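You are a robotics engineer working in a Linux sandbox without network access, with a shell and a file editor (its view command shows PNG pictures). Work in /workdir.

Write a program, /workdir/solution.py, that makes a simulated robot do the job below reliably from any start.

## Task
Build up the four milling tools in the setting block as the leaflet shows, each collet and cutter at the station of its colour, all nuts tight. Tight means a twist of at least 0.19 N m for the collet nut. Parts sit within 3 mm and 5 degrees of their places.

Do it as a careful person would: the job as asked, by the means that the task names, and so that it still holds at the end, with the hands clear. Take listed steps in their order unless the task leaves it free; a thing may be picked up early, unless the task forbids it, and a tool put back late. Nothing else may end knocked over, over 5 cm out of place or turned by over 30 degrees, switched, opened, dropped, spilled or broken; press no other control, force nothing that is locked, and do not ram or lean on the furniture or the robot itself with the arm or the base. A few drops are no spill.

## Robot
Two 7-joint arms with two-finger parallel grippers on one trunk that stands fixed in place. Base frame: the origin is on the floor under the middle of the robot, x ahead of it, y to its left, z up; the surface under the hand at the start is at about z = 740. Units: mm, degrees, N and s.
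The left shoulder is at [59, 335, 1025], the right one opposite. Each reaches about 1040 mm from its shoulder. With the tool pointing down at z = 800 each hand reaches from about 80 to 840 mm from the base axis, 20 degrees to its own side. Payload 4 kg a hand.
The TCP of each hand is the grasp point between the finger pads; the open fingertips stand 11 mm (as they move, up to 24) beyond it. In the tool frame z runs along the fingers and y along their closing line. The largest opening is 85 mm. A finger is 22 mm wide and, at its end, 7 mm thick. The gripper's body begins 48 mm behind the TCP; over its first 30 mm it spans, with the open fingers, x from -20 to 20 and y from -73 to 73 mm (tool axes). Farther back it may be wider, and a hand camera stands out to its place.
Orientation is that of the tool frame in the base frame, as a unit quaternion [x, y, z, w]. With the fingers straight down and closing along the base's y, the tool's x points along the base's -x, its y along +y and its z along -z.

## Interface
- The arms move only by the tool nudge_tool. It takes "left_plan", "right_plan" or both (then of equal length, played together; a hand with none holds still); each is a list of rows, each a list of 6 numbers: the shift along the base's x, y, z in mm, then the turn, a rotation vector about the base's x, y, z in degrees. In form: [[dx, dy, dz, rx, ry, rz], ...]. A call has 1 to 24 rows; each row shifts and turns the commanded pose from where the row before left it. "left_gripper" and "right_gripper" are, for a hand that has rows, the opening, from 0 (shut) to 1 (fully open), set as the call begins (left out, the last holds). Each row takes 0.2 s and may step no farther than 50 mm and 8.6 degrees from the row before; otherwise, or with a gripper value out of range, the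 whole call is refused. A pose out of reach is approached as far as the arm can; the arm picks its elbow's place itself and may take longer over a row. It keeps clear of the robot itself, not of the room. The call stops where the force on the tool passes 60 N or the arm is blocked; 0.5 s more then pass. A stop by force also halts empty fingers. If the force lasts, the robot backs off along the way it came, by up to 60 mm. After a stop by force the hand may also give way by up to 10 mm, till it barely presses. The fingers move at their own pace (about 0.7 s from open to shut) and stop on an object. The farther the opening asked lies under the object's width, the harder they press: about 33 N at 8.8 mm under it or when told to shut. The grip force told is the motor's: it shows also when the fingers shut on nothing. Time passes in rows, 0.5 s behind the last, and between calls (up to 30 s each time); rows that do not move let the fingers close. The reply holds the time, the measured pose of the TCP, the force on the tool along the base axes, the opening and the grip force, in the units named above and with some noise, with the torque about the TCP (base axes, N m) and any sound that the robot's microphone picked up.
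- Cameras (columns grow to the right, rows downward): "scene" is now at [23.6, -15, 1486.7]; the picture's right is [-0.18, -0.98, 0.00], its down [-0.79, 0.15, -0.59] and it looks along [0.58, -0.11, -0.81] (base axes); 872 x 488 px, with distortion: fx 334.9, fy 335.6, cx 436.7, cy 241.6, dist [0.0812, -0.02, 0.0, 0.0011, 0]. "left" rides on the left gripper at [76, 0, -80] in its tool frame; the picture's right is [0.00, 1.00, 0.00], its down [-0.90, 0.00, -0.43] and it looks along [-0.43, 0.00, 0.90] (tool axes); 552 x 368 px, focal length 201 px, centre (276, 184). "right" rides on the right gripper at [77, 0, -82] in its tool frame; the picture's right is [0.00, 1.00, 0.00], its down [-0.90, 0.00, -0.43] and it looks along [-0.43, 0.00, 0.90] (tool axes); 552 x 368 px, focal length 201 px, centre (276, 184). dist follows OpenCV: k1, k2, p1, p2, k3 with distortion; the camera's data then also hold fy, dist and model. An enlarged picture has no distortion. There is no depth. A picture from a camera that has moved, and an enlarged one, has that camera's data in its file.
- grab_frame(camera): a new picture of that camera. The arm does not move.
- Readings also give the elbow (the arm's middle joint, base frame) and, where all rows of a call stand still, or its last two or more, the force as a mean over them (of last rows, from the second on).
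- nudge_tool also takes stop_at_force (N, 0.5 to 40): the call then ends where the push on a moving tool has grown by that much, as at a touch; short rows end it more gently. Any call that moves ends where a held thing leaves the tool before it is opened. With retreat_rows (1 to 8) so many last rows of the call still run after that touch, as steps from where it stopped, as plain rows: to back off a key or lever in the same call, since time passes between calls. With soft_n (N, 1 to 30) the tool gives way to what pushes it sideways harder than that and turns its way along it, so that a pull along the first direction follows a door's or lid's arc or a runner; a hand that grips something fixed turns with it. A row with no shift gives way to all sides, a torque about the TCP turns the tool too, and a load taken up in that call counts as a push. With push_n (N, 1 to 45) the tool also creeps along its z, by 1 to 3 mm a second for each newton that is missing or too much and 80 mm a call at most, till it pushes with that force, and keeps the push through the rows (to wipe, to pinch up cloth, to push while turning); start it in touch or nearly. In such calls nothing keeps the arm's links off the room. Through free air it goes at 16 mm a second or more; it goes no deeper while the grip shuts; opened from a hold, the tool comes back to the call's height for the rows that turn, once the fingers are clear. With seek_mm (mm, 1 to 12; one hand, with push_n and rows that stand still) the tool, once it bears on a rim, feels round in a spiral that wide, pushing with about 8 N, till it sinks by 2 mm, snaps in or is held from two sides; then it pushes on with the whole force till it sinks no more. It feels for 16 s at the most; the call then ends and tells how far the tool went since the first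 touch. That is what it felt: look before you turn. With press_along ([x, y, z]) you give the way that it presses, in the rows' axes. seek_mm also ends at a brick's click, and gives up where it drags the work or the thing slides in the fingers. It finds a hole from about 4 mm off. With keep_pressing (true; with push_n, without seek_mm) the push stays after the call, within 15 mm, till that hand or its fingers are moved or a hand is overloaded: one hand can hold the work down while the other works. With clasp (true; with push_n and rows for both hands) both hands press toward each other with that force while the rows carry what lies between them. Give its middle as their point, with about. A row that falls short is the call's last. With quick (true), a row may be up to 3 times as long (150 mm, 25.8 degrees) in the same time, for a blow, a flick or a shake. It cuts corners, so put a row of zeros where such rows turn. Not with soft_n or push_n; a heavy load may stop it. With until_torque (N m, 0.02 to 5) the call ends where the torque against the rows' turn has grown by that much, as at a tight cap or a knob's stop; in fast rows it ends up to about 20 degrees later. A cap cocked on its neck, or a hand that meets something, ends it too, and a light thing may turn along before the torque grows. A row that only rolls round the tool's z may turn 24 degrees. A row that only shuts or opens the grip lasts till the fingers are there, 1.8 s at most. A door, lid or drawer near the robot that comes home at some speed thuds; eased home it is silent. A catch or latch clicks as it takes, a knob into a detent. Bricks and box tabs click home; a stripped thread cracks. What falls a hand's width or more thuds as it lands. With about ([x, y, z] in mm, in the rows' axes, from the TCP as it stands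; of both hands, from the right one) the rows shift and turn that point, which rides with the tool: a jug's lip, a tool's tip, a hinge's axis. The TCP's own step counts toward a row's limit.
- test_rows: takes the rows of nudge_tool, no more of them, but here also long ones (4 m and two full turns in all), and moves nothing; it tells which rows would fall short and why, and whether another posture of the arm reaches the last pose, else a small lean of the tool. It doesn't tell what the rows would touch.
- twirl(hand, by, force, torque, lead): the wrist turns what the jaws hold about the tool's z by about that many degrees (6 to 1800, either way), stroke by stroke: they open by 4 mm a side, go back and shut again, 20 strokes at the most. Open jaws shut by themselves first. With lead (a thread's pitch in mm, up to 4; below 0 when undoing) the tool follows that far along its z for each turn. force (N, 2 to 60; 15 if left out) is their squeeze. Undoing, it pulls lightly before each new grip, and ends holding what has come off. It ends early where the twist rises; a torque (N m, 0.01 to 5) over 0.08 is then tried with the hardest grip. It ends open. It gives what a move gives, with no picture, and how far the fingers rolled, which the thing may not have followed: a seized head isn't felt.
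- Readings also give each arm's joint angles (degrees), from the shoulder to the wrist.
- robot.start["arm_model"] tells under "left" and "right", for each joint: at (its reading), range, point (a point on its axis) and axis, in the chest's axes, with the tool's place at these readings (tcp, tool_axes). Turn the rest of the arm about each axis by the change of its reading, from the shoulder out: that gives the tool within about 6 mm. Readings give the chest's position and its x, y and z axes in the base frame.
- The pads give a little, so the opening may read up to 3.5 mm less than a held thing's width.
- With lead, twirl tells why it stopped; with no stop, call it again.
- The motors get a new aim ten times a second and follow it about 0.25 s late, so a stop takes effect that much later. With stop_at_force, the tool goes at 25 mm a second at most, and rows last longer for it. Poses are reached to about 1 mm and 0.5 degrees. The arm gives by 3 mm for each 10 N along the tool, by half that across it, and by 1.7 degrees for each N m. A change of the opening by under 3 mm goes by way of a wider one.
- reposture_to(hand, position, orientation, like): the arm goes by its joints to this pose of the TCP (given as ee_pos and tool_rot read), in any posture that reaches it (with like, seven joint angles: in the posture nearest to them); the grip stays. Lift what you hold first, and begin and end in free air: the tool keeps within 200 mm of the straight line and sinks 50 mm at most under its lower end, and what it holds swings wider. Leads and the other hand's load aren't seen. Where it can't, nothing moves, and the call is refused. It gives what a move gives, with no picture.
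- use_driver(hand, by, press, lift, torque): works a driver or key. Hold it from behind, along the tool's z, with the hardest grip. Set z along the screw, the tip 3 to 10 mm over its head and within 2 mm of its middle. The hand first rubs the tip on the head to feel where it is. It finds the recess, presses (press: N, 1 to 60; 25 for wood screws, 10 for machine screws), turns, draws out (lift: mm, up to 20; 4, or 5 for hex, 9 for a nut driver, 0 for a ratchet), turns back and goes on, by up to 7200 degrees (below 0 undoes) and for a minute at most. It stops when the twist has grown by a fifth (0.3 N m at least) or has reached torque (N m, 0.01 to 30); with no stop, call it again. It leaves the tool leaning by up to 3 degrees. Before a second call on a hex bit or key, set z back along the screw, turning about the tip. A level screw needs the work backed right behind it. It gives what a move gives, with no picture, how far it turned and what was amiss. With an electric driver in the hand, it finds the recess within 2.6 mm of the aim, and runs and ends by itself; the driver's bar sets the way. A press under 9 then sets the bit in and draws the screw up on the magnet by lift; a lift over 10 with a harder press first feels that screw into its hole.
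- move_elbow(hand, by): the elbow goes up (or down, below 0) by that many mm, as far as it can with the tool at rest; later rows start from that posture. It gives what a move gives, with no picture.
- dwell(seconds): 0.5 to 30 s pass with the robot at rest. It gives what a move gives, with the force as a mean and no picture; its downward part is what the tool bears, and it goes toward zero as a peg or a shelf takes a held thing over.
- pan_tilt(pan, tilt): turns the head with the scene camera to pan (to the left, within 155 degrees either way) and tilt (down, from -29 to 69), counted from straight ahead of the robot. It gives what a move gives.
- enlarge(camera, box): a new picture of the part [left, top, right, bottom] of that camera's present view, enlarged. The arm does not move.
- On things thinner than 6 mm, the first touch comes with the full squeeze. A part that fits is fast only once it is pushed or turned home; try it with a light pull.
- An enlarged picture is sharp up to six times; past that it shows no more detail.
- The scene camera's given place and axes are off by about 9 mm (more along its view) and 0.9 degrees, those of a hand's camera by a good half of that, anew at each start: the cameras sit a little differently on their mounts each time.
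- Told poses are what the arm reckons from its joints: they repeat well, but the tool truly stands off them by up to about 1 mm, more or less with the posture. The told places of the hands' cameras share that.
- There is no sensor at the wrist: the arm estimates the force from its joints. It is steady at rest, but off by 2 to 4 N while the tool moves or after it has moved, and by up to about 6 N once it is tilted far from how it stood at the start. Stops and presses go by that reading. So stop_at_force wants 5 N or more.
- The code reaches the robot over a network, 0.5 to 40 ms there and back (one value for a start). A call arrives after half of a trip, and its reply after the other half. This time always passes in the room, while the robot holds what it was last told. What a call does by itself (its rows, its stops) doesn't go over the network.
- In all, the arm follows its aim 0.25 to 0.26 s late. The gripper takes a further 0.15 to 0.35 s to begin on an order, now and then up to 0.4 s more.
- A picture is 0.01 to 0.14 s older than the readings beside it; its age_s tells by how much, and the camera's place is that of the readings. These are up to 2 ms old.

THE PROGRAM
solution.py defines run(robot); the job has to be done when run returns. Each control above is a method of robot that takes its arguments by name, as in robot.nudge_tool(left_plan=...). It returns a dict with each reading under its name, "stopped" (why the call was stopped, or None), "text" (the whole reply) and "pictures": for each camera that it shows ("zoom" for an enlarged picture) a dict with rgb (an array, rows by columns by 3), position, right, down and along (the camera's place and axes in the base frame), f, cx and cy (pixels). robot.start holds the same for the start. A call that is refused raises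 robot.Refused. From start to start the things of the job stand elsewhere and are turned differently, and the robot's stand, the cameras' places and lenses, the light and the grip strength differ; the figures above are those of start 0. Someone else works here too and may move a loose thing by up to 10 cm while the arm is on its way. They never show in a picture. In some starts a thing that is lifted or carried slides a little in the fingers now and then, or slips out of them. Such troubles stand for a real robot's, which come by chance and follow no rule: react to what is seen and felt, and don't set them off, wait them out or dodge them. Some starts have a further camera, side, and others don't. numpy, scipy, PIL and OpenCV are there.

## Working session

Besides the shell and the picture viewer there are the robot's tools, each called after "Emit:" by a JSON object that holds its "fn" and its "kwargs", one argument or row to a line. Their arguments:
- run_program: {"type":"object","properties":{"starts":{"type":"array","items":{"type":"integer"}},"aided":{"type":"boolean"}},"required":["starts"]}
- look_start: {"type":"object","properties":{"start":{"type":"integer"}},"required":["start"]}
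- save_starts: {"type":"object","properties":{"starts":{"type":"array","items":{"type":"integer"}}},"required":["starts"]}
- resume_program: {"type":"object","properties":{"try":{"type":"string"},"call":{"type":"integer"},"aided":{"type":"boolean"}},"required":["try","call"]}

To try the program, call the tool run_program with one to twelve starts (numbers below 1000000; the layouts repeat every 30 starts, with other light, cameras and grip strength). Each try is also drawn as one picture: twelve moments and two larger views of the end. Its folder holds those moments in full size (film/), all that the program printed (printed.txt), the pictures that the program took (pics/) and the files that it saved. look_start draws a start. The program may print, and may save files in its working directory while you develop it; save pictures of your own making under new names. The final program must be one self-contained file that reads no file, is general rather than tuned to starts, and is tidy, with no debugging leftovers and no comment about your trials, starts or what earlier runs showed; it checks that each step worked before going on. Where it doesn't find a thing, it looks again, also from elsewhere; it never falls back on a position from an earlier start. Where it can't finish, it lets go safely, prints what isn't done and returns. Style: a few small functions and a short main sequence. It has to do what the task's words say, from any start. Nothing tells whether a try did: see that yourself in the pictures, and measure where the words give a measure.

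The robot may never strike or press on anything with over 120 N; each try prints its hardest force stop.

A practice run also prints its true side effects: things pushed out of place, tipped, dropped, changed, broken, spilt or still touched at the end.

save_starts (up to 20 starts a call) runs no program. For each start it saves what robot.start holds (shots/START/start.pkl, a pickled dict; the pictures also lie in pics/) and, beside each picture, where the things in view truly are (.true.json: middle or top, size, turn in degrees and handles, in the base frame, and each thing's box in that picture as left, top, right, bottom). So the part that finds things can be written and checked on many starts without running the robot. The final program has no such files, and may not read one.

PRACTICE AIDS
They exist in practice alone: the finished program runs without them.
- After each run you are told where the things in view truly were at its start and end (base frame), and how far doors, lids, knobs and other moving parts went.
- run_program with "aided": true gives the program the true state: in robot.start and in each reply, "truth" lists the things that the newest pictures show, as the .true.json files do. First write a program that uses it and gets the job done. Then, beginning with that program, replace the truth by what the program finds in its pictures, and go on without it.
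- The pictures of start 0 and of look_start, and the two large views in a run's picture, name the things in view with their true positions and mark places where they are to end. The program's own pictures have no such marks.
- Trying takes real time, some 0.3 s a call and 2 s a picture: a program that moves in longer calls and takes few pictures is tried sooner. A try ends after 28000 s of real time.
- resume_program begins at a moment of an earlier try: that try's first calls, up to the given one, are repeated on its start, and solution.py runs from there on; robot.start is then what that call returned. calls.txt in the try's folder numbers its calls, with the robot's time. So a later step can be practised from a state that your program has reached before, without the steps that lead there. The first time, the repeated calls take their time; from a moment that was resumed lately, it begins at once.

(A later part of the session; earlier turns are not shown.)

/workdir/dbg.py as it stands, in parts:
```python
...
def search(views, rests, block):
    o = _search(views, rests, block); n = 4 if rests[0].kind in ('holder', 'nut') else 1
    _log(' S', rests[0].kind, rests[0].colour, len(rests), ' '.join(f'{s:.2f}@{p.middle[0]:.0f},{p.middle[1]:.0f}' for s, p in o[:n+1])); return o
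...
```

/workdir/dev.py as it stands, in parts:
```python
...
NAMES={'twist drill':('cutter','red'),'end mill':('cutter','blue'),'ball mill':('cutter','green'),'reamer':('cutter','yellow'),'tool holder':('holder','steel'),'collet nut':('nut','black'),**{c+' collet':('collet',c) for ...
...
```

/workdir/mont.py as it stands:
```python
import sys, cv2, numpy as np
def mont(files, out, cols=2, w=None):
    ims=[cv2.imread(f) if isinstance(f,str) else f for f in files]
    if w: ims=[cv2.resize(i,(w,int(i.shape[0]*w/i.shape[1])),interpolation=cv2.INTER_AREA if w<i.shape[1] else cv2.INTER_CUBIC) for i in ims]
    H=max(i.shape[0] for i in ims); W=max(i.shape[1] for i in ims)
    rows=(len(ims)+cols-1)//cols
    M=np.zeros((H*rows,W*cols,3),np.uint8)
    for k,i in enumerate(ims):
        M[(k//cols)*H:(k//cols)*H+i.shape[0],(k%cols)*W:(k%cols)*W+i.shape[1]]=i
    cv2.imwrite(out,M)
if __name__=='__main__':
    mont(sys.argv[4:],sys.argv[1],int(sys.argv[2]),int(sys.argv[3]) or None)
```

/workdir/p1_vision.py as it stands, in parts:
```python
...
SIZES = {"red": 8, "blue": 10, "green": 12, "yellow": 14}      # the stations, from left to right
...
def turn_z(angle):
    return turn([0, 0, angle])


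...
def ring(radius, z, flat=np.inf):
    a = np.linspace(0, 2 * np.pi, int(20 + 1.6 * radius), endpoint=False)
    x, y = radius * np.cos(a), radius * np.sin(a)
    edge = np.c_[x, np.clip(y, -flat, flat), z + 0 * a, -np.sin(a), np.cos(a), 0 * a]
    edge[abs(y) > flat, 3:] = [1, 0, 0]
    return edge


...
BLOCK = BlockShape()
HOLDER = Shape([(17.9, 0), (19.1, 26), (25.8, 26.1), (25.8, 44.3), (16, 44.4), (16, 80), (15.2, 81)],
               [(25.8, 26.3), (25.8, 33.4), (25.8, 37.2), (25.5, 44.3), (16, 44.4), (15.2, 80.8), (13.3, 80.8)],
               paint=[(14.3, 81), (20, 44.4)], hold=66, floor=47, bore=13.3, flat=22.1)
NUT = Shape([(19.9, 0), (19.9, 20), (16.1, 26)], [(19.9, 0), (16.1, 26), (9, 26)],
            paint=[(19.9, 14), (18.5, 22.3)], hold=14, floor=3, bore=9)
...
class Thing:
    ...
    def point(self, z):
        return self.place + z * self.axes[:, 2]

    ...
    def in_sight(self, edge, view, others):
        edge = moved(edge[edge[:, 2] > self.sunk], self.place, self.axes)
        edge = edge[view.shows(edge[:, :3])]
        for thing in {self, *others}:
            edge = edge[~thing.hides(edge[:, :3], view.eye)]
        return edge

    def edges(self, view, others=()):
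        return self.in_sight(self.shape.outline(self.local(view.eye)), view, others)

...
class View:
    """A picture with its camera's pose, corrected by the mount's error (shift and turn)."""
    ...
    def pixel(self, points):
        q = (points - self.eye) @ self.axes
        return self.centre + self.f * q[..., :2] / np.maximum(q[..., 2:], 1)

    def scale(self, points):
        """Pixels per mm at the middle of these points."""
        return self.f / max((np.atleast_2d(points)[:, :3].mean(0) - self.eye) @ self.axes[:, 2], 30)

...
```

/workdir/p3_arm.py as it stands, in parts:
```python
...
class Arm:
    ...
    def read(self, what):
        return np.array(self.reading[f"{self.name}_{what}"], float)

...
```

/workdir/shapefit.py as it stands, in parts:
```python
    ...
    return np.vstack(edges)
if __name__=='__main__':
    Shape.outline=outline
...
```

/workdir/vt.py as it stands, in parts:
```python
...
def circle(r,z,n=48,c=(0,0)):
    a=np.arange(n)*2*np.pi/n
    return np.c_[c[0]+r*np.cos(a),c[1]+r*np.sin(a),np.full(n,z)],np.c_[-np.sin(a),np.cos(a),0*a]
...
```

View /workdir/runs/009_start0/film.png

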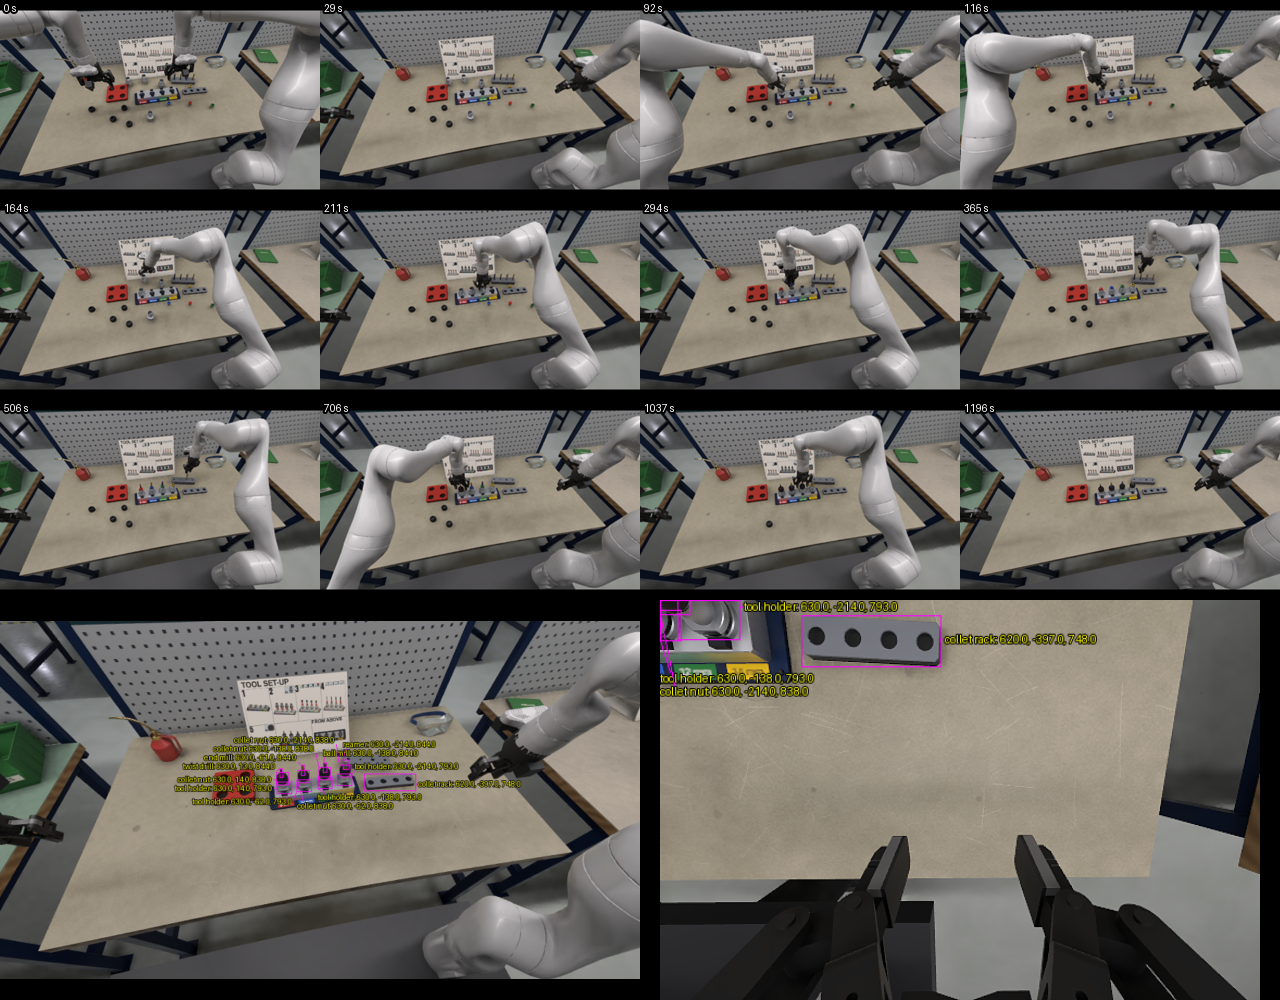

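```bash
cd /workdir; sed -n 1,175p runs/009_start0/log.txt | cut -c1-230 | sed -n 30,175p; cat runs/009_start0/printed.txt | head -20
```

```text
[66 76]   . nudge l 20 [ 377.9 -411.  -141. ] {'left_gripper': 0.54} -> [777.8 110.1 860.5] F [-0.7  1.2 -1.7] w 46.5  
[67 76]  M 0 sight holder q 0.86 p 0.91 moved [-2.   1.5 -0.3] at [777.6 106.9 739.3] err [-0.4  0.9 -0.2] tilt 0.0/0 yaw -2.8
[68 77]   . nudge l 2 [-2.   0.1 -0.8]  -> [776.2 109.8 859.8] F [-0.3  0.  -0.7] w 46.5  
[69 78]   . nudge l 1 [-0.4  0.4 -0.1]  -> [776.1 109.7 859.5] F [-0.4  0.2 -0.7] w 46.5  
[70 78]   . nudge l 1 [-0.3  0.5  0.2]  -> [775.3 111.  859.4] F [ 0.8  0.3 -1.2] w 46.5  
[71 79]   . nudge l 1 [ 0.5 -0.8  0.3]  -> [776.1 109.8 859.7] F [-1.8  1.3 -1.2] w 46.5  
[72 80]   . nudge l 1 [-0.3  0.4  0. ]  -> [775.  109.9 859.6] F [-1.5  0.5 -1.7] w 46.5  
[73 80]   . nudge l 1 [0.8 0.3 0.1]  -> [776.1 110.3 859.6] F [-1.8  1.2 -1. ] w 46.5  
[74 83]   . nudge l 12 [  0.    0.  -45.9] {'stop_at_force': 9} -> [776.3 110.4 813.6] F [-1.1  1.3  1.2] w 46.5  
[75 84]   . nudge l 1 [-0.5 -0.2  0.1]  -> [776.5 110.3 814.3] F [-1.4  0.7  0.3] w 46.5  
[76 85]   . nudge l 1 [-0.7 -0.1 -0.6]  -> [775.  110.3 814.1] F [-1.1  0.9  0.4] w 46.5  
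[77 86]   . nudge l 1 [ 0.8 -0.1 -0.4]  -> [776.4 109.8 813.1] F [-1.4  0.   1. ] w 46.5  
[78 86]   . nudge l 1 [-0.6  0.4  0.6]  -> [775.4 110.9 814.2] F [-2.2 -0.1 -1.5] w 46.5  
[79 87]   . nudge l 1 [ 0.4 -0.7 -0.5]  -> [775.3 109.8 813.1] F [-1.7  0.  -0.8] w 46.5  
[80 88]   . nudge l 1 [0. 0. 0.] {'left_gripper': 0.0} -> [775.9 109.9 813.5] F [-0.4  0.8 -0.4] w 31.6  
[81 92]   . nudge l 14 [-148.5  -93.6   51.7]  -> [627.   16.4 864.9] F [-1.4  0.1 -6.1] w 31.6  
[82 92]  M 1 check_load holder q 0.59 p 0.60 moved [-0.5  0.1  0.8] at [628.6  14.1 791.4] err [-0.1  0.3 -0.1] tilt 0.4/0 yaw 20.0
[83 92]  M 2 station block q 0.66 p 0.00 moved [ 0.2 -0.1  0.5] at [ 630.2 -100.2  779.5] 
[84 94]   . nudge l 5 [2.2 0.2 0. ]  -> [629.8  16.8 864.5] F [-1.7  1.  -5. ] w 31.6  
[85 94]   . nudge l 1 [-0.8  0.1  0.4]  -> [628.8  16.7 865.3] F [-2.3  1.2 -5.4] w 31.6  
[86 95]   . nudge l 2 [ 0.4 -0.1 -8.4]  -> [628.8  16.4 856.8] F [-0.7  0.6 -5. ] w 31.6  
[87 96]   . nudge l 1 [ 0.9  0.3 -0.9]  -> [630.1  15.9 856. ] F [-1.4  0.1 -4.1] w 31.6  
[88 97]   . nudge l 1 [-0.4  0.8 -0.1]  -> [630.1  16.9 855.5] F [-0.8  0.8 -5. ] w 31.6  
[89 97]   . nudge l 1 [-0.4 -0.2  0.4]  -> [629.   17.1 855.8] F [-0.1  0.5 -5.5] w 31.6  
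[90 98]   . nudge l 1 [ 0.7 -0.4  0.1]  -> [630.3  16.5 856.4] F [-1.   0.7 -5.5] w 31.6  
[91 99]   . nudge l 1 [-0.6  0.2 -0.5]  -> [629.3  16.5 855.6] F [-1.5  1.  -5.2] w 31.6  
[92 101]   . nudge l 10 [  0.    0.  -29.7] {'stop_at_force': 9} -> [629.3  16.5 835.5] F [-1.   0.6 -2. ] w 31.6 STOP 
[93 103]   . nudge l 6 [0. 0. 0.] {'push_n': 8, 'press_along': [0, 0, -1], 'about': [0.97, -2.76, -73.46]} -> [628.2  16.2 834.9] F [-2.8  0.2  1.8] w 31.6  
[94 105]   . nudge l 6 [0. 0. 0.] {'push_n': 8, 'press_along': [0, 0, -1], 'about': [1.61, -2.86, -73.45]} -> [629.1  16.  834.1] F [-2.5 -0.1  2.4] w 31.3  
[95 106]   . nudge l 6 [0. 0. 0.] {'push_n': 8, 'press_along': [0, 0, -1], 'about': [1.09, -3.17, -73.44]} -> [629.2  16.9 834.2] F [-5.8  1.2  5.1] w 30.4  
[96 108]   . nudge l 6 [0. 0. 0.] {'push_n': 8, 'press_along': [0, 0, -1], 'about': [0.46, -2.54, -73.47]} -> [628.8  16.3 833.6] F [-4.7  1.3  3.3] w 30.4  
[96 108]  gap 6.6
[97 110]   . nudge l 1 [0. 0. 0.] {'left_gripper': 0.5} -> [628.9  16.4 833.8] F [-0.4  0.6 -0.1] w 41.9  
[98 111]   . nudge l 3 [ 0.   0.  45.9]  -> [629.3  17.2 876.4] F [-0.7  0.8 -1.1] w 41.9  
[99 111]  M 3 seated holder q 0.78 p 0.86 moved [ 0.3 -0.5  6.5] at [630.5  13.3 759.9] err [ 0.   0.7 -0.6] tilt 0.8/0 yaw 9.5
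[99 111] notyet holder red
[100 111]   . test r right hand would fall short: row 2, 3, 4, 6 (row 2: the arm would meet the other arm; short by 14.0 mm and 1.0 degrees; no clear posture reaches the last pose from here; it does with the tool turned b
[101 111] PLAN holder steel left [629.6  14.3 835.1 -50.    8. ] [629.2  14.9 828.1 -50.    8. ] seat
[102 115]   . nudge l 8 [ 0.3 -2.9  2.7] {'left_gripper': 0.54} -> [629.9  13.7 878.5] F [-1.9  0.7  0.6] w 45.9  
[103 115]  M 4 sight holder q 0.71 p 1.00 moved [-0.9  0.3  0.9] at [629.5  13.7 760.8] err [-0.5  0.7  0.3] tilt 0.0/0 yaw -13.5
[104 116]   . nudge l 2 [-1.2  1.   1.4]  -> [628.9  15.1 880.1] F [-1.9  0.2 -1.3] w 45.9  
[105 117]   . nudge l 1 [-0.2 -0.4 -0.2]  -> [628.9  15.1 880. ] F [-1.8 -0.1 -1.2] w 45.9  
[106 118]   . nudge l 1 [-0.2 -0.4 -0.1]  -> [628.8  13.9 879.8] F [-1.9  0.8 -1. ] w 45.9  
[107 118]   . nudge l 1 [-0.1  0.8  0.1]  -> [627.9  15.4 879.7] F [-0.2  0.9 -0.8] w 45.9  
[108 119]   . nudge l 1 [ 0.8 -0.7  0.2]  -> [628.6  14.  880. ] F [-2.4  0.5 -1. ] w 45.9  
[109 120]   . nudge l 1 [ 0.1  0.7 -0.1]  -> [629.   15.3 879.7] F [-2.3  1.  -1.8] w 45.9  
[110 123]   . nudge l 11 [  0.    0.  -43.8] {'stop_at_force': 9} -> [629.   15.4 835.8] F [-0.7  0.7  0.8] w 45.9  
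[111 123]   . nudge l 1 [-0.3 -0.7  0.1]  -> [628.7  14.  836.3] F [-0.8  1.8 -0.5] w 45.9  
[112 124]   . nudge l 1 [ 0.   0.7 -0.4]  -> [628.9  15.5 835.7] F [-1.   1.5 -0.5] w 45.9  
[113 125]   . nudge l 1 [-0.2 -0.8  0.2]  -> [628.4  14.1 836.2] F [-2.1  1.4 -0.9] w 45.9  
[114 125]   . nudge l 1 [ 0.3  0.6 -0.3]  -> [629.   15.3 835.6] F [-2.3  1.2 -1. ] w 45.9  
[115 126]   . nudge l 1 [-0.3 -0.6  0.3]  -> [628.9  13.9 836.2] F [-1.1  1.7 -1.2] w 45.9  
[116 127]   . nudge l 1 [0. 0. 0.] {'left_gripper': 0.0} -> [629.3  14.  836.2] F [ 1.1  1.4 -0.7] w 31.6  
[117 130]   . nudge l 10 [ 0.5  0.5 30.2]  -> [628.7  14.5 866.5] F [-0.1  0.3 -5.9] w 31.6  
[118 130]  M 5 check_load holder q 0.47 p 0.75 moved [ 2.2 -0.8  2.9] at [630.5  13.2 794. ] err [0.9 0.3 3.5] tilt 0.5/4 yaw -6.7
[119 130]  M 6 station block q 0.72 p 0.00 moved [ 0.5 -0.   0.1] at [ 630.6 -100.1  779.1] 
[120 132]   . nudge l 3 [-0.3  1.1 -3. ]  -> [629.2  15.9 862.9] F [-0.9 -0.9 -5.2] w 31.6  
[121 132]   . nudge l 1 [-0.8 -0.5  0.6]  -> [627.7  15.  863.5] F [-0.3 -0.4 -4.9] w 31.6  
[122 133]   . nudge l 1 [0.6 0.6 0. ]  -> [628.4  16.2 863.9] F [-1.5  0.5 -5.2] w 31.6  
[123 134]   . nudge l 1 [-0.  -0.8 -0.4]  -> [628.2  15.1 863.2] F [ 0.3  1.  -4.5] w 31.6  
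[124 134]   . nudge l 1 [0.2 0.3 0.3]  -> [628.2  15.2 863.2] F [ 0.3  1.1 -4.7] w 31.6  
[125 135]   . nudge l 2 [ 0.2  0.4 -7.7]  -> [629.   16.  855.7] F [-0.1  1.7 -4.8] w 31.6  
[126 136]   . nudge l 1 [-0.6 -0.6 -1.2]  -> [628.9  14.8 855.2] F [-0.7  1.6 -5.1] w 31.6  
[127 137]   . nudge l 1 [-0.7  0.7 -0.7]  -> [627.6  16.  853.8] F [-0.5 -0.4 -4.5] w 31.6  
[128 137]   . nudge l 1 [ 0.8 -0.6  0.7]  -> [628.6  15.2 854.1] F [-2.  -0.2 -4. ] w 31.6  
[129 140]   . nudge l 10 [  0.    0.  -29.6] {'stop_at_force': 9} -> [629.1  15.2 836.1] F [-0.8  0.1 -1.3] w 31.6 STOP 
[130 142]   . nudge l 6 [0. 0. 0.] {'push_n': 8, 'press_along': [0, 0, -1], 'about': [2.32, -1.54, -72.46]} -> [629.   14.1 837.4] F [0.4 1.9 3.5] w 31.6  
[131 143]   . nudge l 6 [0. 0. 0.] {'push_n': 8, 'press_along': [0, 0, -1], 'about': [2.41, -1.51, -72.46]} -> [629.2  14.8 836.1] F [ 1.7 -0.5  2.7] w 31.6  
[132 145]   . nudge l 6 [0. 0. 0.] {'push_n': 8, 'press_along': [0, 0, -1], 'about': [2.28, -2.14, -72.44]} -> [628.4  16.  830.2] F [ 1.1  0.  -3.9] w 31.6  
[133 147]   . nudge l 6 [0. 0. 0.] {'push_n': 8, 'press_along': [0, 0, -1], 'about': [1.82, -1.87, -72.46]} -> [629.6  14.2 829.5] F [-0.1  2.1  2.7] w 31.9  
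[133 147]  gap 4.0
[134 149]   . nudge l 1 [0. 0. 0.] {'left_gripper': 0.52} -> [629.7  14.3 829.3] F [-0.4  1.4  0. ] w 43.7  
[135 150]   . nudge l 3 [ 0.   0.  44.1]  -> [628.9  15.  869.7] F [-1.   2.1 -1.7] w 43.7  
[136 150]  M 7 seated holder q 0.60 p 0.96 moved [-0.9  0.2 -0.2] at [629.6  14.1 752.9] err [-0.4  0.1  0.4] tilt 0.0/0 yaw -2.9
[136 150] DONE holder red
[137 150]   . test r right hand would fall short: row 3 (row 3: the arm would meet the other arm; short by 16.0 mm and 0.0 degrees; another posture of the arm reaches the last pose)
[138 150]   . test r right hand would fall short: row 2, 3, 4, 5 (row 2: the arm would meet the other arm; short by 47.0 mm and 1.0 degrees; another posture of the arm reaches the last pose)
[139 150] PLAN holder steel right [784.4 -22.8 813.4  40.   32. ] [630.5 -66.9 826.8  95.1  32. ] seat
[140 155]   . nudge l 17 [-228.9  505.   130.3]  -> [399.1 520.4 999.6] F [ 0.6  0.3 -1.7] w 43.7  
[141 160]   . nudge r 21 [ 384.3  497.9 -139.7] {'right_gripper': 0.54} -> [785.1 -21.5 860.8] F [ 0.9 -0.7  2.4] w 46.5  
[142 160]  M 8 sight holder q 0.73 p 0.89 moved [-2.8  1.8 -0. ] at [785.4 -17.9 739.6] err [-0.6  0.1  0.1] tilt 0.0/0 yaw 0.7
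[143 161]   . nudge r 2 [-3.5  0.5 -0.4]  -> [780.9 -21.3 860.7] F [ 1.5 -0.2  1.5] w 46.5  
[144 162]   . nudge r 1 [ 0.7  0.3 -0.3]  -> [782.1 -21.6 860.6] F [ 0.9 -0.1  0.9] w 46.5  
[145 163]   . nudge r 1 [-0.5  0.6 -0.2]  -> [781.3 -20.  859.2] F [ 0.7 -0.9  1.4] w 45.9  
[146 163]   . nudge r 1 [ 0.3 -1.   1.2]  -> [782.2 -21.6 862. ] F [0.1 0.3 0.4] w 46.5  
[147 164]   . nudge r 1 [-0.6  0.6 -1.6]  -> [781.4 -21.2 860.2] F [ 0.8 -0.3  1.8] w 45.9  
[148 167]   . nudge r 12 [  0.    0.  -46.8] {'stop_at_force': 9} -> [780.8 -20.9 812.4] F [ 0.8 -1.1  2.4] w 45.9  
[149 168]   . nudge r 1 [ 0.8 -0.1  1. ]  -> [782.4 -21.  814.3] F [ 0.3 -1.4  0.5] w 46.5  
[150 168]   . nudge r 1 [-0.8 -0.  -0.9]  -> [781.1 -20.8 812.9] F [ 1.  -1.6  1.3] w 45.9  
[151 169]   . nudge r 1 [ 0.5 -0.2  0.5]  -> [781.3 -20.7 813.4] F [ 0.8 -1.8  0.8] w 45.9  
[152 170]   . nudge r 1 [ 0.3 -0.3  0. ]  -> [782.3 -22.1 813.3] F [ 0.3 -0.5  0.7] w 46.5  
[153 171]   . nudge r 1 [-0.7  1.1  0.1]  -> [781.2 -20.7 813.2] F [ 1.  -1.2  0.5] w 46.5  
[154 172]   . nudge r 1 [0. 0. 0.] {'right_gripper': 0.0} -> [781.  -19.1 813.9] F [1.  0.1 0.5] w 30.4  
[155 177]   . nudge r 21 [-152.4  -47.3   51.4]  -> [628.7 -68.4 864.9] F [-0.4 -0.9 -4.1] w 30.4  
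[156 177]  M 9 check_load holder q 0.59 p 0.71 moved [-0.3  1.1 -2.7] at [629.6 -63.1 787.9] err [ 1.7 -0.1 -3.6] tilt 0.2/0 yaw 6.4
[157 177]  M 10 station block q 0.43 p 0.00 moved [ 0.1  0.3 -0. ] at [630.1 -99.7 779. ] 
[158 179]   . nudge r 3 [-0.8  1.9  3.1]  -> [628.1 -67.1 867.9] F [-0.6  0.4 -5.2] w 30.4  
[159 179]   . nudge r 1 [-0.1  0.6  0.1]  -> [628.5 -65.5 868.7] F [-0.8 -0.3 -4.6] w 30.4  
[160 180]   . nudge r 1 [-0.5 -1.  -0.7]  -> [627.8 -66.7 868.2] F [-0.6  0.4 -4.2] w 30.4  
[161 181]   . nudge r 2 [ 0.1  0.2 -8.2]  -> [627.6 -66.6 859.6] F [ 0.3 -0.6 -2.7] w 30.4  
[162 182]   . nudge r 1 [ 0.3  0.3 -0.6]  -> [627.7 -66.1 859.1] F [-0.4 -0.6 -2.6] w 30.4  
[163 184]   . nudge r 11 [  0.    0.  -30.1] {'stop_at_force': 9} -> [629.2 -66.5 833.5] F [ 0.3 -1.4  6. ] w 30.4  
[164 186]   . nudge r 6 [0. 0. 0.] {'push_n': 8, 'press_along': [0, 0, -1], 'about': [2.54, 4.74, -77.04]} -> [629.3 -66.9 829.2] F [ 2.6 -1.   0.4] w 30.4  
[164 186]  gap -0.8
[165 187]   . nudge r 1 [0. 0. 0.] {'right_gripper': 0.5} -> [628.  -66.5 831.3] F [-0.9 -0.8  2.3] w 41.9  
[166 188]   . nudge r 3 [ 0.  0. 47.]  -> [628.7 -66.  878.2] F [ 0.2 -0.3  1.2] w 41.9  
[167 188]  M 11 seated holder q 0.83 p 0.99 moved [-0.5  0.1 -0.3] at [629.7 -61.6 752.7] err [-0.3  0.3  0.2] tilt 0.2/0 yaw -0.3
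[167 188] DONE holder blue
[168 188] PLAN holder steel right [441.3 -27.1 814.9  90.    0. ] [ 630.1 -138.1  828.2   11.7    0. ] seat
[169 192]   . nudge r 8 [-187.4   38.9  -20.3] {'right_gripper': 0.54} -> [441.6 -27.6 857.3] F [-0.6 -1.   2.3] w 45.9  
[170 192]  M 12 sight holder q 0.69 p 0.96 moved [-1.7  1.8  0.3] at [439.6 -25.3 740. ] err [-0.4 -0.3  0.5] tilt 0.0/0 yaw 3.4
[171 193]   . nudge r 2 [-2.   2.3  0.9]  -> [438.4 -25.1 858.1] F [ 0.5 -1.2  1. ] w 45.9  
[172 194]   . nudge r 1 [ 1.2 -0.2  0.1]  -> [440.1 -25.4 858.6] F [-0.5 -1.2  0.4] w 45.9  
[173 195]   . nudge r 1 [-0.5  0.1 -0.4]  -> [440.  -25.3 858.5] F [-0.4 -1.3  0.6] w 45.9  
[174 196]   . nudge r 1 [-0.4 -0.  -0.3]  -> [439.1 -25.1 857.4] F [ 0.7 -1.3  0.7] w 45.9  
[175 196]   . nudge r 1 [ 0.5 -0.2  0.8]  -> [439.9 -25.5 858.2] F [ 0.1 -0.9  0.1] w 45.9  
[176 197]   . nudge r 1 [-0.3  0.2 -0. ]  -> [439.8 -25.4 858.3] F [ 0.2 -1.   0. ] w 45.9  
[177 200]   . nudge r 11 [  0.    0.  -43.1] {'stop_at_force': 9} -> [439.6 -25.4 815. ] F [-0.7  0.2  1.6] w 45.9  
[178 201]   . nudge r 1 [0. 0. 0.] {'right_gripper': 0.0} -> [439.6 -25.4 815.3] F [-0.4 -0.1  1.2] w 31.3  
[179 206]   . nudge r 18 [ 190.4 -112.7   51. ]  -> [ 629.7 -138.2  865.9] F [ 0.3 -1.6 -5.2] w 31.3  
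[180 206]  M 13 check_load holder q 0.64 p 0.58 moved [1.3 0.2 0.7] at [ 631.3 -138.2  791.3] err [-0.5 -0.2  0.8] tilt 1.1/1 yaw -1.3
[181 206]  M 14 station block q 0.44 p 0.00 moved [-0.3  0.1  0.1] at [ 629.7 -100.   779.1] 
[182 207]   . nudge r 2 [-0.   0.1 -0.2]  -> [ 629.9 -137.9  866.3] F [-0.8 -1.5 -3.8] w 31.3  
[183 207]   . nudge r 1 [ 0.1 -0.4 -0.6]  -> [ 629.9 -138.   865.8] F [-0.8 -1.2 -3.7] w 31.3  
[184 208]   . nudge r 2 [-0.2 -0.1 -8.1]  -> [ 629.9 -138.3  857.4] F [-0.1 -0.5 -3. ] w 31.3  
[185 211]   . nudge r 11 [  0.    0.  -30.7] {'stop_at_force': 9} -> [ 629.9 -138.6  828.5] F [-2.2 -0.9  1.9] w 30.7  
[185 211]  gap 0.8
[186 213]   . nudge r 1 [0. 0. 0.] {'right_gripper': 0.5} -> [ 629.9 -138.6  828.7] F [-0.3 -0.5  1.7] w 42.5  
[187 214]   . nudge r 3 [ 0.   0.  43.2]  -> [ 629.5 -138.5  869.7] F [0.3 0.  0.1] w 42.5  
[188 214]  M 15 seated holder q 0.59 p 0.72 moved [ 0.3 -0.3  0.1] at [ 630.1 -138.2  753.2] err [-0.4 -0.4  0.7] tilt 0.6/0 yaw 1.3
[188 214] DONE holder green
[189 214] PLAN holder steel right [ 709.1 -149.1  814.    20.     8. ] [ 629.3 -215.1  828.1   50.7    8. ] seat
[190 218]   . nudge r 7 [ 79.6 -10.6 -11.7] {'right_gripper': 0.54} -> [ 710.  -149.5  858.7] F [-0.9 -1.6  0.2] w 46.5  
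[191 218]  M 16 sight holder q 0.69 p 0.77 moved [-1.   0.6  0.4] at [ 709.3 -148.1  739.3] err [-0.7 -0.1 -0.2] tilt 0.0/0 yaw -3.8
[192 218]   . nudge r 2 [-1.9  1.  -0.2]  -> [ 707.7 -148.1  858.1] F [ 0.3 -1.6 -0.2] w 46.5  
[193 219]   . nudge r 1 [ 0.4 -0.4  0.4]  -> [ 708.9 -148.5  858.4] F [-0.2 -0.9  0.1] w 46.5  
[194 220]   . nudge r 1 [-0.8 -0.   0.1]  -> [ 707.5 -148.3  858.7] F [ 0.1 -1.1  0.2] w 46.5  
[195 221]   . nudge r 1 [ 0.6 -0.2 -0.2]  -> [ 707.5 -148.4  858.9] F [ 0.  -1.1  0. ] w 46.5  
[196 221]   . nudge r 1 [ 0.6 -0.1 -0.4]  -> [ 708.7 -148.4  857.8] F [-0.8 -1.1  0.7] w 46.5  
[197 222]   . nudge r 1 [-0.6 -0.1  0.7]  -> [ 708.4 -148.4  858.8] F [-0.2 -1.4  0.4] w 46.5  
[198 225]   . nudge r 12 [  0.    0.  -44.3] {'stop_at_force': 9} -> [ 708.  -148.8  814.1] F [-0.8 -0.8  2.1] w 46.5  
[199 227]   . nudge r 1 [0. 0. 0.] {'right_gripper': 0.0} -> [ 708.2 -148.4  814. ] F [-0.2 -1.5  1. ] w 30.4  
[200 230]   . nudge r 12 [-78.4 -66.8  51.7]  -> [ 629.8 -215.   865.8] F [-0.3 -0.6 -4.5] w 30.4  
[201 230]  M 17 check_load holder q 0.66 p 0.79 moved [0.5 1.  0.7] at [ 630.2 -212.7  791.9] err [-0.5 -0.4  0.4] tilt 1.0/1 yaw 3.0
[202 230]  M 18 station block q 0.53 p 0.00 moved [-0.2  0.4  0.4] at [629.8 -99.7 779.4] 
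[203 231]   . nudge r 2 [-0.4 -0.1 -0.5]  -> [ 628.9 -214.7  865.5] F [ 0.  -0.9 -5.4] w 30.4  
```

```bash
cd /workdir; cat dev.py; cat > rv.py <<'EOF'
# review of recorded measures
import pickle, sys, glob
exec(open('dev.py').read())
def shape_of(d):
    k=d['kind']
    return BLOCK if k=='block' else HOLDER if k=='holder' else NUT if k=='nut' else (collet if k=='collet' else cutter)(SIZES[d['colour']])
def th(d): return Thing(d['kind'],d['colour'],shape_of(d),np.array(d['place']),np.array(d['axes']),d['sunk'])
def load(run):
    p=glob.glob(f'runs/{run}*/rec.pkl')[0]
    return pickle.load(open(p,'rb'))
def truth_of(r,t):
    T=[x for x in (r['truth'] or []) if NAMES.get(x['name'])==(t.kind,t.colour)]
    if not T: return None
    return min(T,key=lambda x:np.linalg.norm(np.array(x['centre'])-t.middle))
def show(r,things=None,raw=False):
    v=View(*r['views'][0]); img=np.ascontiguousarray(np.clip(255*(v.rgb/255)**0.7,0,255).astype(np.uint8))
    if raw: return img
    things=things or [th(d) for d in r['out']]; others=[th(d) for d in r['others']]
    for t in things:
        for p in v.pixel(t.edges(v,[*others,*things])[:,:3]): cv2.circle(img,(int(round(p[0])),int(round(p[1]))),1,(255,0,255),-1)
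    return img
def sheet(imgs,name,cols=3,w=520):
    imgs=[cv2.resize(i,(w,int(w*i.shape[0]/i.shape[1])),interpolation=cv2.INTER_AREA) for i in imgs]
    h=max(i.shape[0] for i in imgs); imgs=[np.pad(i,((0,h-i.shape[0]),(0,0),(0,0))) for i in imgs]
    while len(imgs)%cols: imgs.append(0*imgs[0])
    cv2.imwrite(name,np.vstack([np.hstack(imgs[i:i+cols]) for i in range(0,len(imgs),cols)])[...,::-1])
if __name__=='__main__':
    R=load(sys.argv[1])['rec']; imgs=[]
    for a in sys.argv[2:]:
        i=int(a.rstrip('r')); im=show(R[i],raw=a.endswith('r')); cv2.putText(im,a,(5,25),0,0.9,(255,255,0),2); imgs.append(im)
    sheet(imgs,'v/rv.png')
EOF
python3 rv.py 009 0 1 3 4 5 9
```

```text
import glob,pickle,time,sys,os
for f in sorted(glob.glob('p[0-9]_*.py')): exec(open(f).read())
from mont import mont
np.set_printoptions(precision=2, suppress=True, linewidth=180)
pic=lambda r:list(r['pictures'].values())[0]
def draw(v,E,im=None,k=1,col=(0,255,0)):
    if im is None: im=cv2.resize((255*(v.rgb[...,::-1]/255.)**.7).astype(np.uint8),None,fx=k,fy=k,interpolation=cv2.INTER_CUBIC)
    for u in (v.pixel(E[:,:3])+.5)*k-.5:
        if abs(u).max()<5000: cv2.circle(im,tuple(np.rint(u).astype(int).tolist()),1 if k>1 else 0,col,-1)
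    return im
NAMES={'twist drill':('cutter','red'),'end mill':('cutter','blue'),'ball mill':('cutter','green'),'reamer':('cutter','yellow'),'tool holder':('holder','steel'),'collet nut':('nut','black'),**{c+' collet':('collet',c) for c in SIZES}}
def fing(r):
    a,h=r['arm'],r['hand']; R=Rotation.from_quat(a[h+'_tool_rot']).as_matrix()
    return [c@R.T+a[h+'_ee_pos'] for c in finger_boxes(a[h+'_grip_width'])]
def load006(s):
    S=pickle.load(open(f'runs/006_start{s}/shots.pkl','rb')); wide=[];tiles=[]
    for hand in('left','right'):
        L=[r for r in S if r['hand']==hand and r['tag']=='f85'][1::-1]; a=L[0]['arm']
        m,q=mount_error([View(pic(r),np.zeros(6),[1,1,1]) for r in L],np.array(a[hand+'_ee_pos']),Rotation.from_quat(a[hand+'_tool_rot']).as_matrix())
        for r in S:
            if r['hand']==hand and r['tag']=='all': b=np.median(pic(r)['rgb'][:230].reshape(-1,3),0); wide.append(View(pic(r),m,b,fing(r)))
            if r['hand']==hand and r['tag']=='tile': tiles.append(View(pic(r),m,b,fing(r)))
    T={(t['name'],tuple(t['centre'])):t for r in S for t in r.get('truth',[])}
    return wide,tiles,list(T.values())
```

View /workdir/v/rv.png

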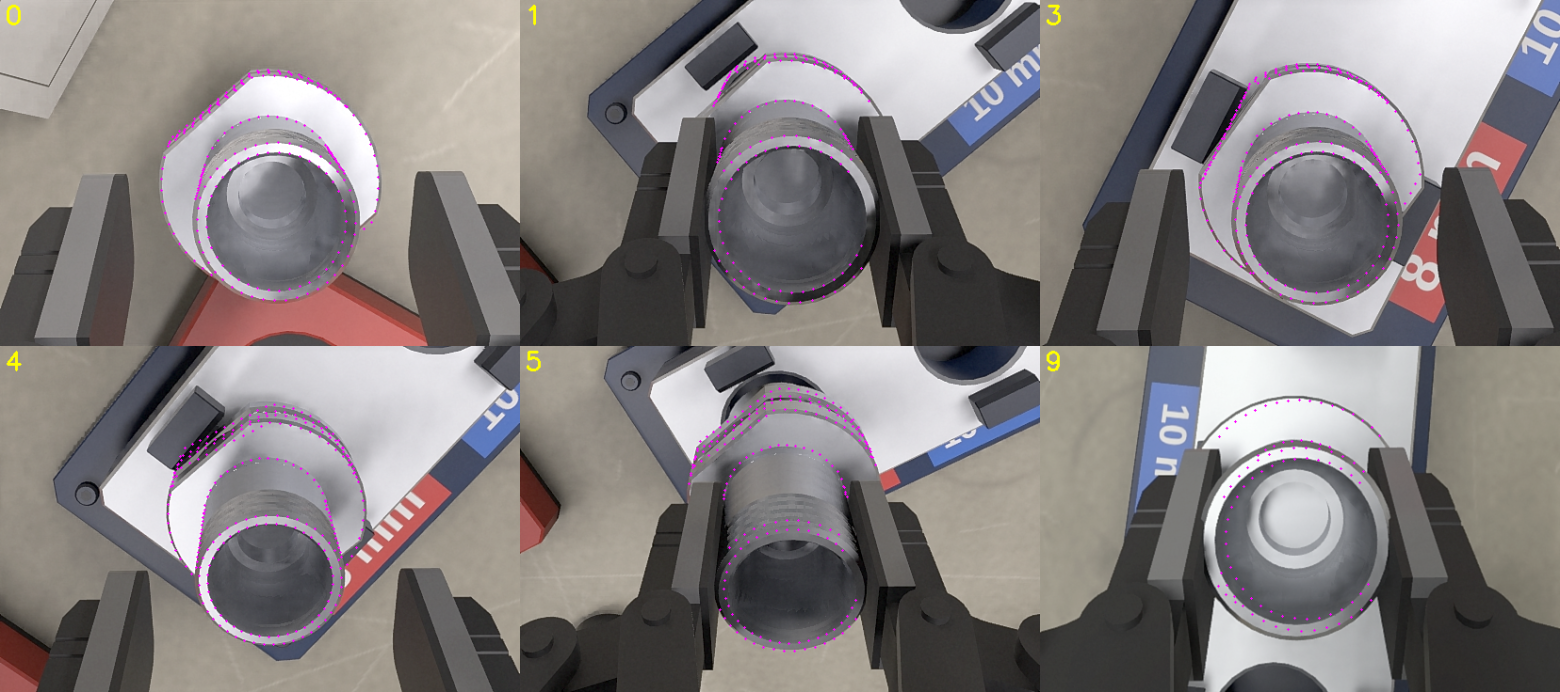

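```bash
cd /workdir; cat > t1.py <<'EOF'
exec(open('rv.py').read().split("if __name__")[0])
R=load('009')['rec']
ims=[]
for i in (0,12,16,8):
    r=R[i]; v=View(*r['views'][0]); t=th(r['out'][0]); T=truth_of(r,t)
    print(v.rgb.shape, T)
    im=show(r,raw=True); k=2
    im=cv2.resize(im,None,fx=k,fy=k,interpolation=cv2.INTER_CUBIC)
    t.axes=turn_z(T['yaw'])
    E=t.edges(v)
    for u in (v.pixel(E[:,:3])+.5)*k-.5: cv2.circle(im,tuple(np.rint(u).astype(int).tolist()),1,(255,0,255),-1)
    c=((v.pixel(t.point(55))+.5)*k).astype(int); s=int(36*v.scale(t.point(55))*k)
    ims.append(im[max(c[1]-s,0):c[1]+s,max(c[0]-s,0):c[0]+s])
sheet(ims,'v/rv.png',2,700)
EOF
python3 t1.py
```

```text
(368, 552, 3) {'name': 'tool holder', 'centre': [778.0, 106.0, 780.0], 'size': [52.0, 44.0, 81.0], 'yaw': -108.0, 'tilt': 0, 'foot_top_z': [740.0, 821.0]}
(368, 552, 3) {'name': 'tool holder', 'centre': [440.0, -25.0, 780.0], 'size': [52.0, 44.0, 81.0], 'yaw': -12.0, 'tilt': 0, 'foot_top_z': [740.0, 821.0]}
(368, 552, 3) {'name': 'tool holder', 'centre': [710.0, -148.0, 780.0], 'size': [52.0, 44.0, 81.0], 'yaw': 56.0, 'tilt': 0, 'foot_top_z': [740.0, 821.0]}
(368, 552, 3) {'name': 'tool holder', 'centre': [786.0, -18.0, 780.0], 'size': [52.0, 44.0, 81.0], 'yaw': 33.0, 'tilt': 0, 'foot_top_z': [740.0, 821.0]}
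```

View /workdir/v/rv.png

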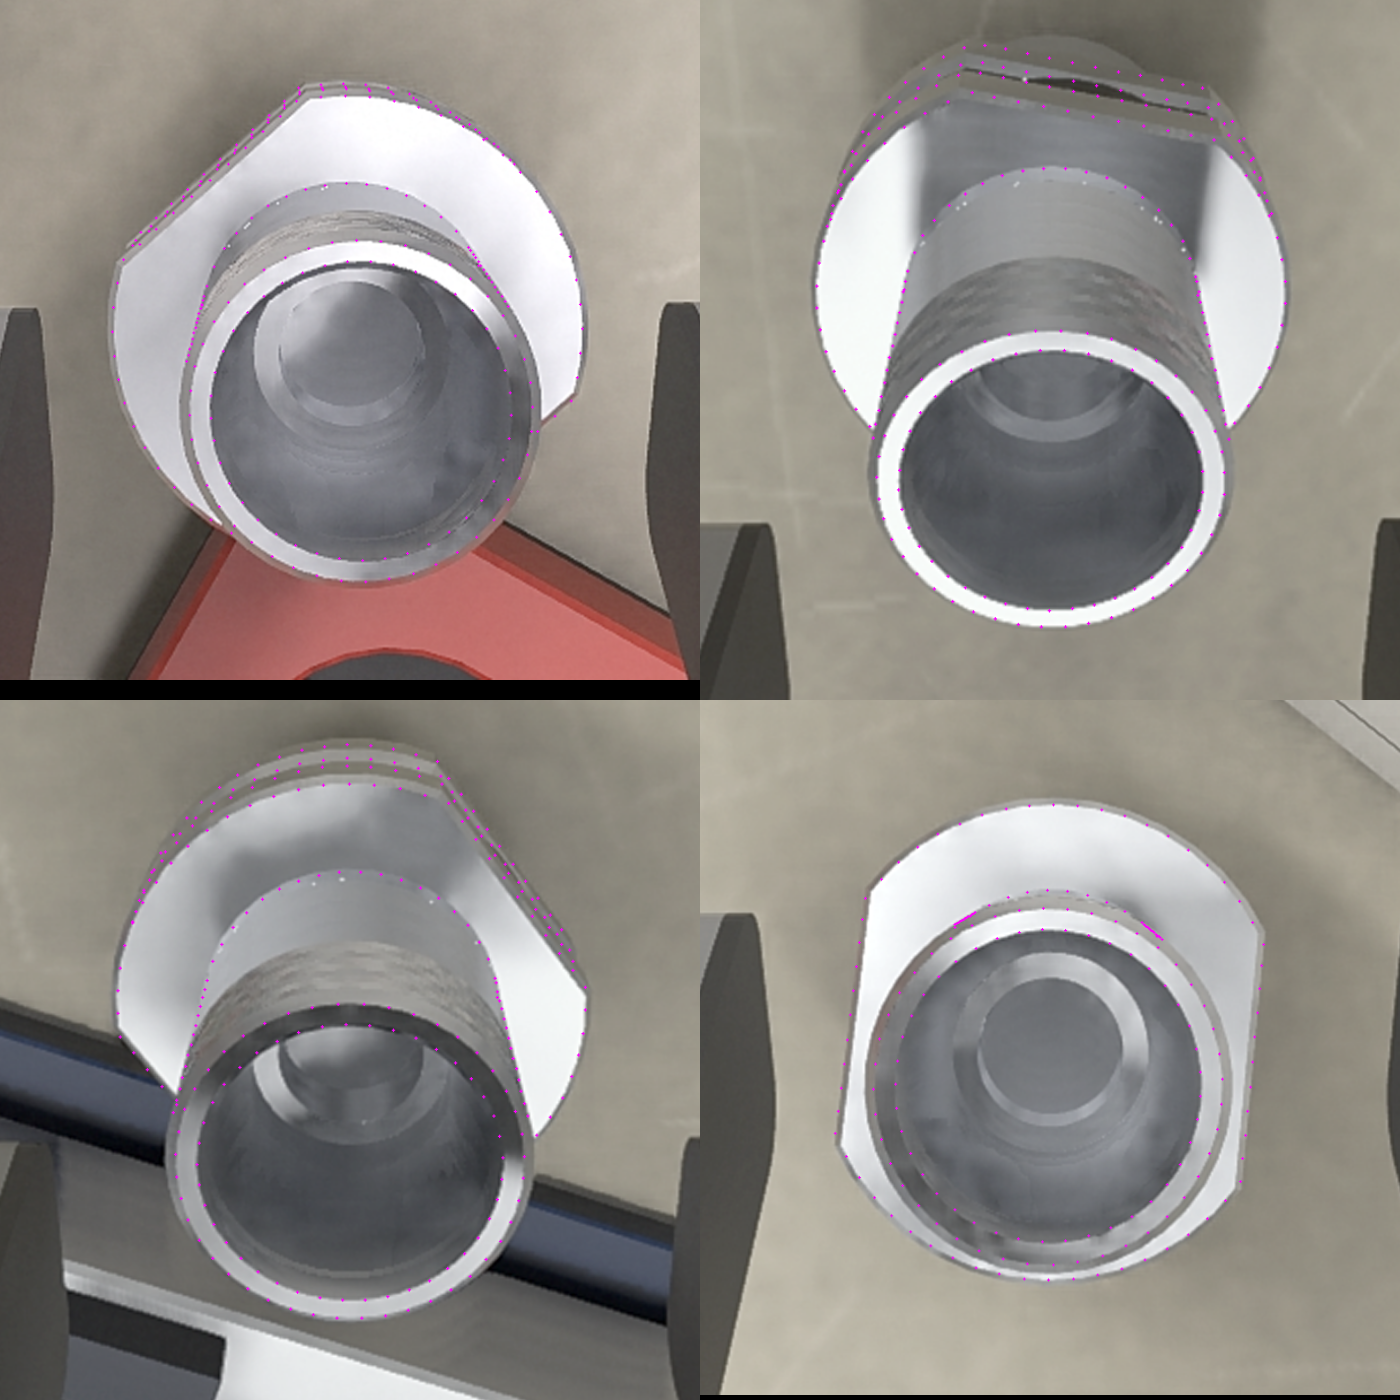

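```bash
cd /workdir; python3 rv.py 009 36 37 39 47 55 56 57 59 71
```

```text
(no output)
```

View /workdir/v/rv.png

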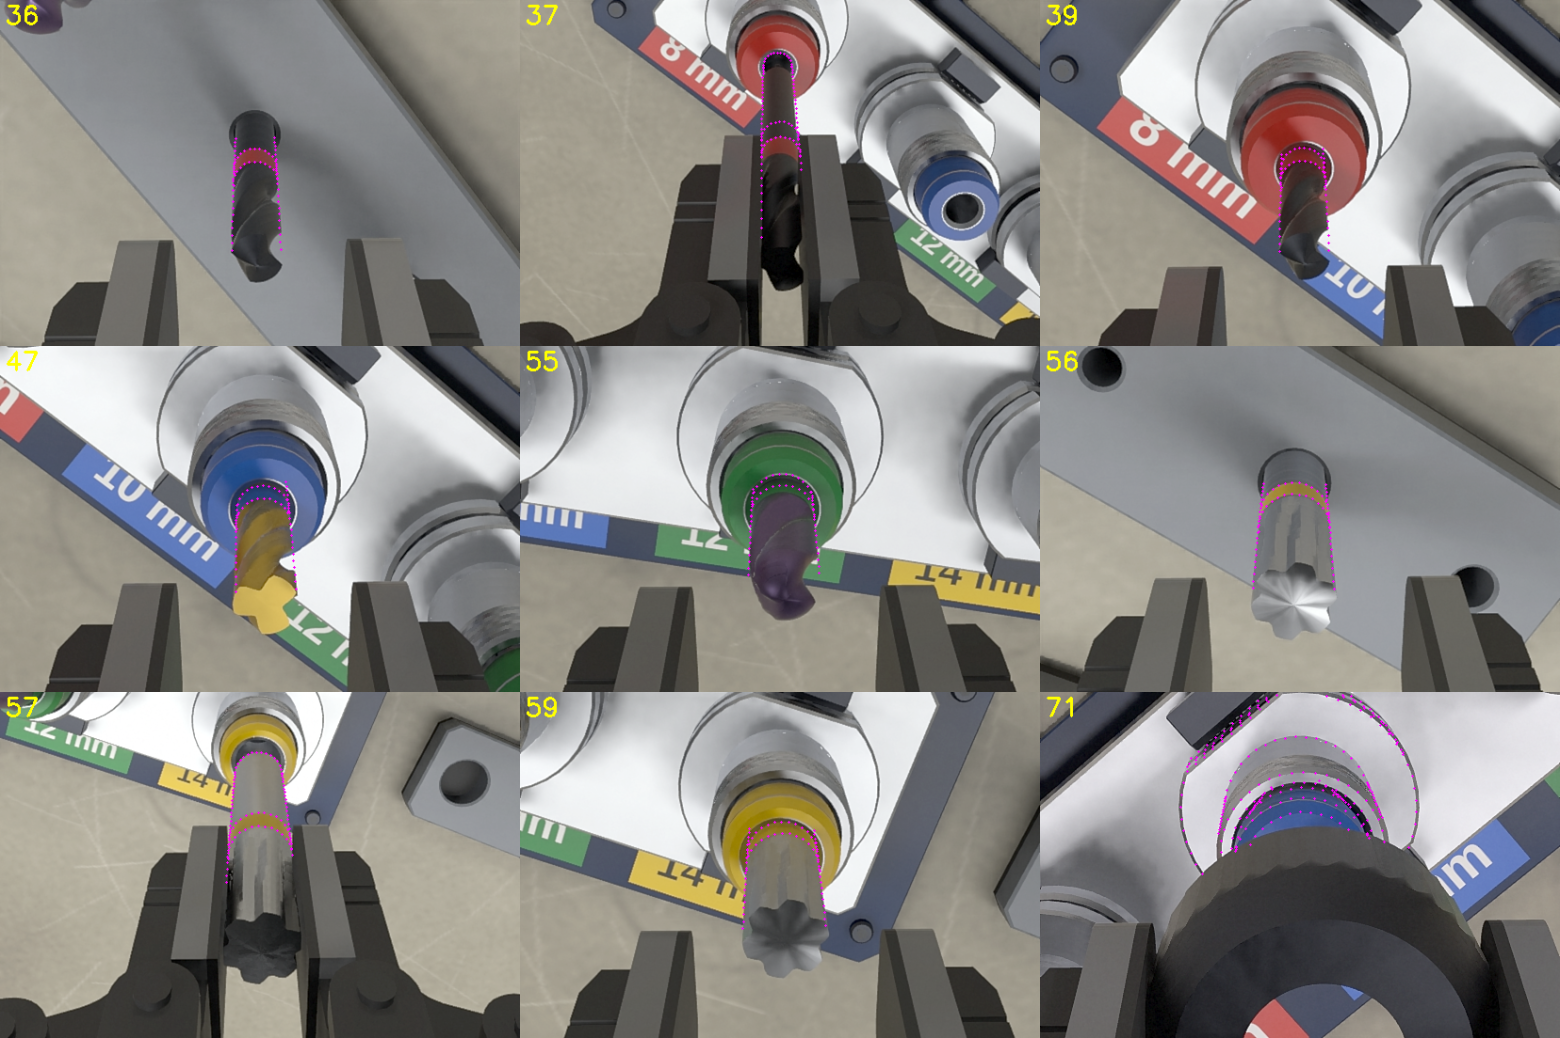

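```bash
cd /workdir
cat > t2.py <<'EOF'
import re,numpy as np
L=[l for l in open('runs/009_start0/log.txt') if '. nudge' in l]
last={};X=[];Y=[];P=[]
for l in L:
    m=re.search(r'nudge (\w) (\d+) \[(.*?)\] (.*?)-> \[(.*?)\]',l); h,n=m[1],int(m[2]); c=np.array(m[3].split(),float); p=np.array(m[5].split(),float)
    if h in last and n==1 and not m[4].strip(): X.append(c);Y.append(p-last[h][0]);P.append(last[h][1])
    last[h]=(p,(p-last[h][0]-c) if h in last else 0*c)
X,Y,P=map(np.array,(X,Y,P))
for k in range(3):
    A=np.c_[X[:,k],P[:,k]]; s=np.linalg.lstsq(A,Y[:,k],rcond=None)[0]; print(k,len(X),s,np.std(Y[:,k]-A@s), np.linalg.lstsq(A[:,:1],Y[:,k],rcond=None)[0])
EOF
python3 t2.py
cat > t3.py <<'EOF'
# ring-by-ring residuals of the holder at true yaw
exec(open('rv.py').read().split("if __name__")[0])
R=load('009')['rec']
r=R[12]; v=View(*r['views'][0]); t=th(r['out'][0]); T=truth_of(r,t); t.axes=turn_z(T['yaw'])
im=show(r,raw=True); k=6
c=(v.pixel(t.point(38)+[0,23,0])).astype(int)
x0,y0=c[0]-110,c[1]-40
im=cv2.resize(im[y0:y0+100,x0:x0+220],None,fx=k,fy=k,interpolation=cv2.INTER_CUBIC)
for (rr,z),col in zip([(25.4,44),(26,43.4),(26,37),(26,33),(26,26.6)],[(255,0,0),(0,255,0),(0,0,255),(255,255,0),(255,0,255)]):
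    E=t.in_sight(ring(rr,z,rr-4),v,())
    for u in (v.pixel(E[:,:3])-[x0,y0]+.5)*k-.5: cv2.circle(im,tuple(np.rint(u).astype(int).tolist()),2,col,-1)
r=R[16]; v=View(*r['views'][0]); t=th(r['out'][0]); T=truth_of(r,t); t.axes=turn_z(T['yaw'])
im2=show(r,raw=True)
c=(v.pixel(t.point(38)+[22,8,0])).astype(int)
x0,y0=c[0]-110,c[1]-30
im2=cv2.resize(im2[y0:y0+100,x0:x0+220],None,fx=k,fy=k,interpolation=cv2.INTER_CUBIC)
for (rr,z),col in zip([(25.4,44),(26,43.4),(26,37),(26,33),(26,26.6)],[(255,0,0),(0,255,0),(0,0,255),(255,255,0),(255,0,255)]):
    E=t.in_sight(ring(rr,z,rr-4),v,())
    for u in (v.pixel(E[:,:3])-[x0,y0]+.5)*k-.5: cv2.circle(im2,tuple(np.rint(u).astype(int).tolist()),2,col,-1)
sheet([im,im2],'v/rv.png',1,1100)
EOF
python3 t3.py
```

```text
0 250 [ 1.05522162 -0.41169951] 0.39792308563705703 [1.44158301]
1 250 [ 1.46987896 -0.08926528] 0.4214208291488123 [1.55456038]
2 250 [ 0.94731568 -0.59419727] 0.39902232276099536 [1.42350363]
```

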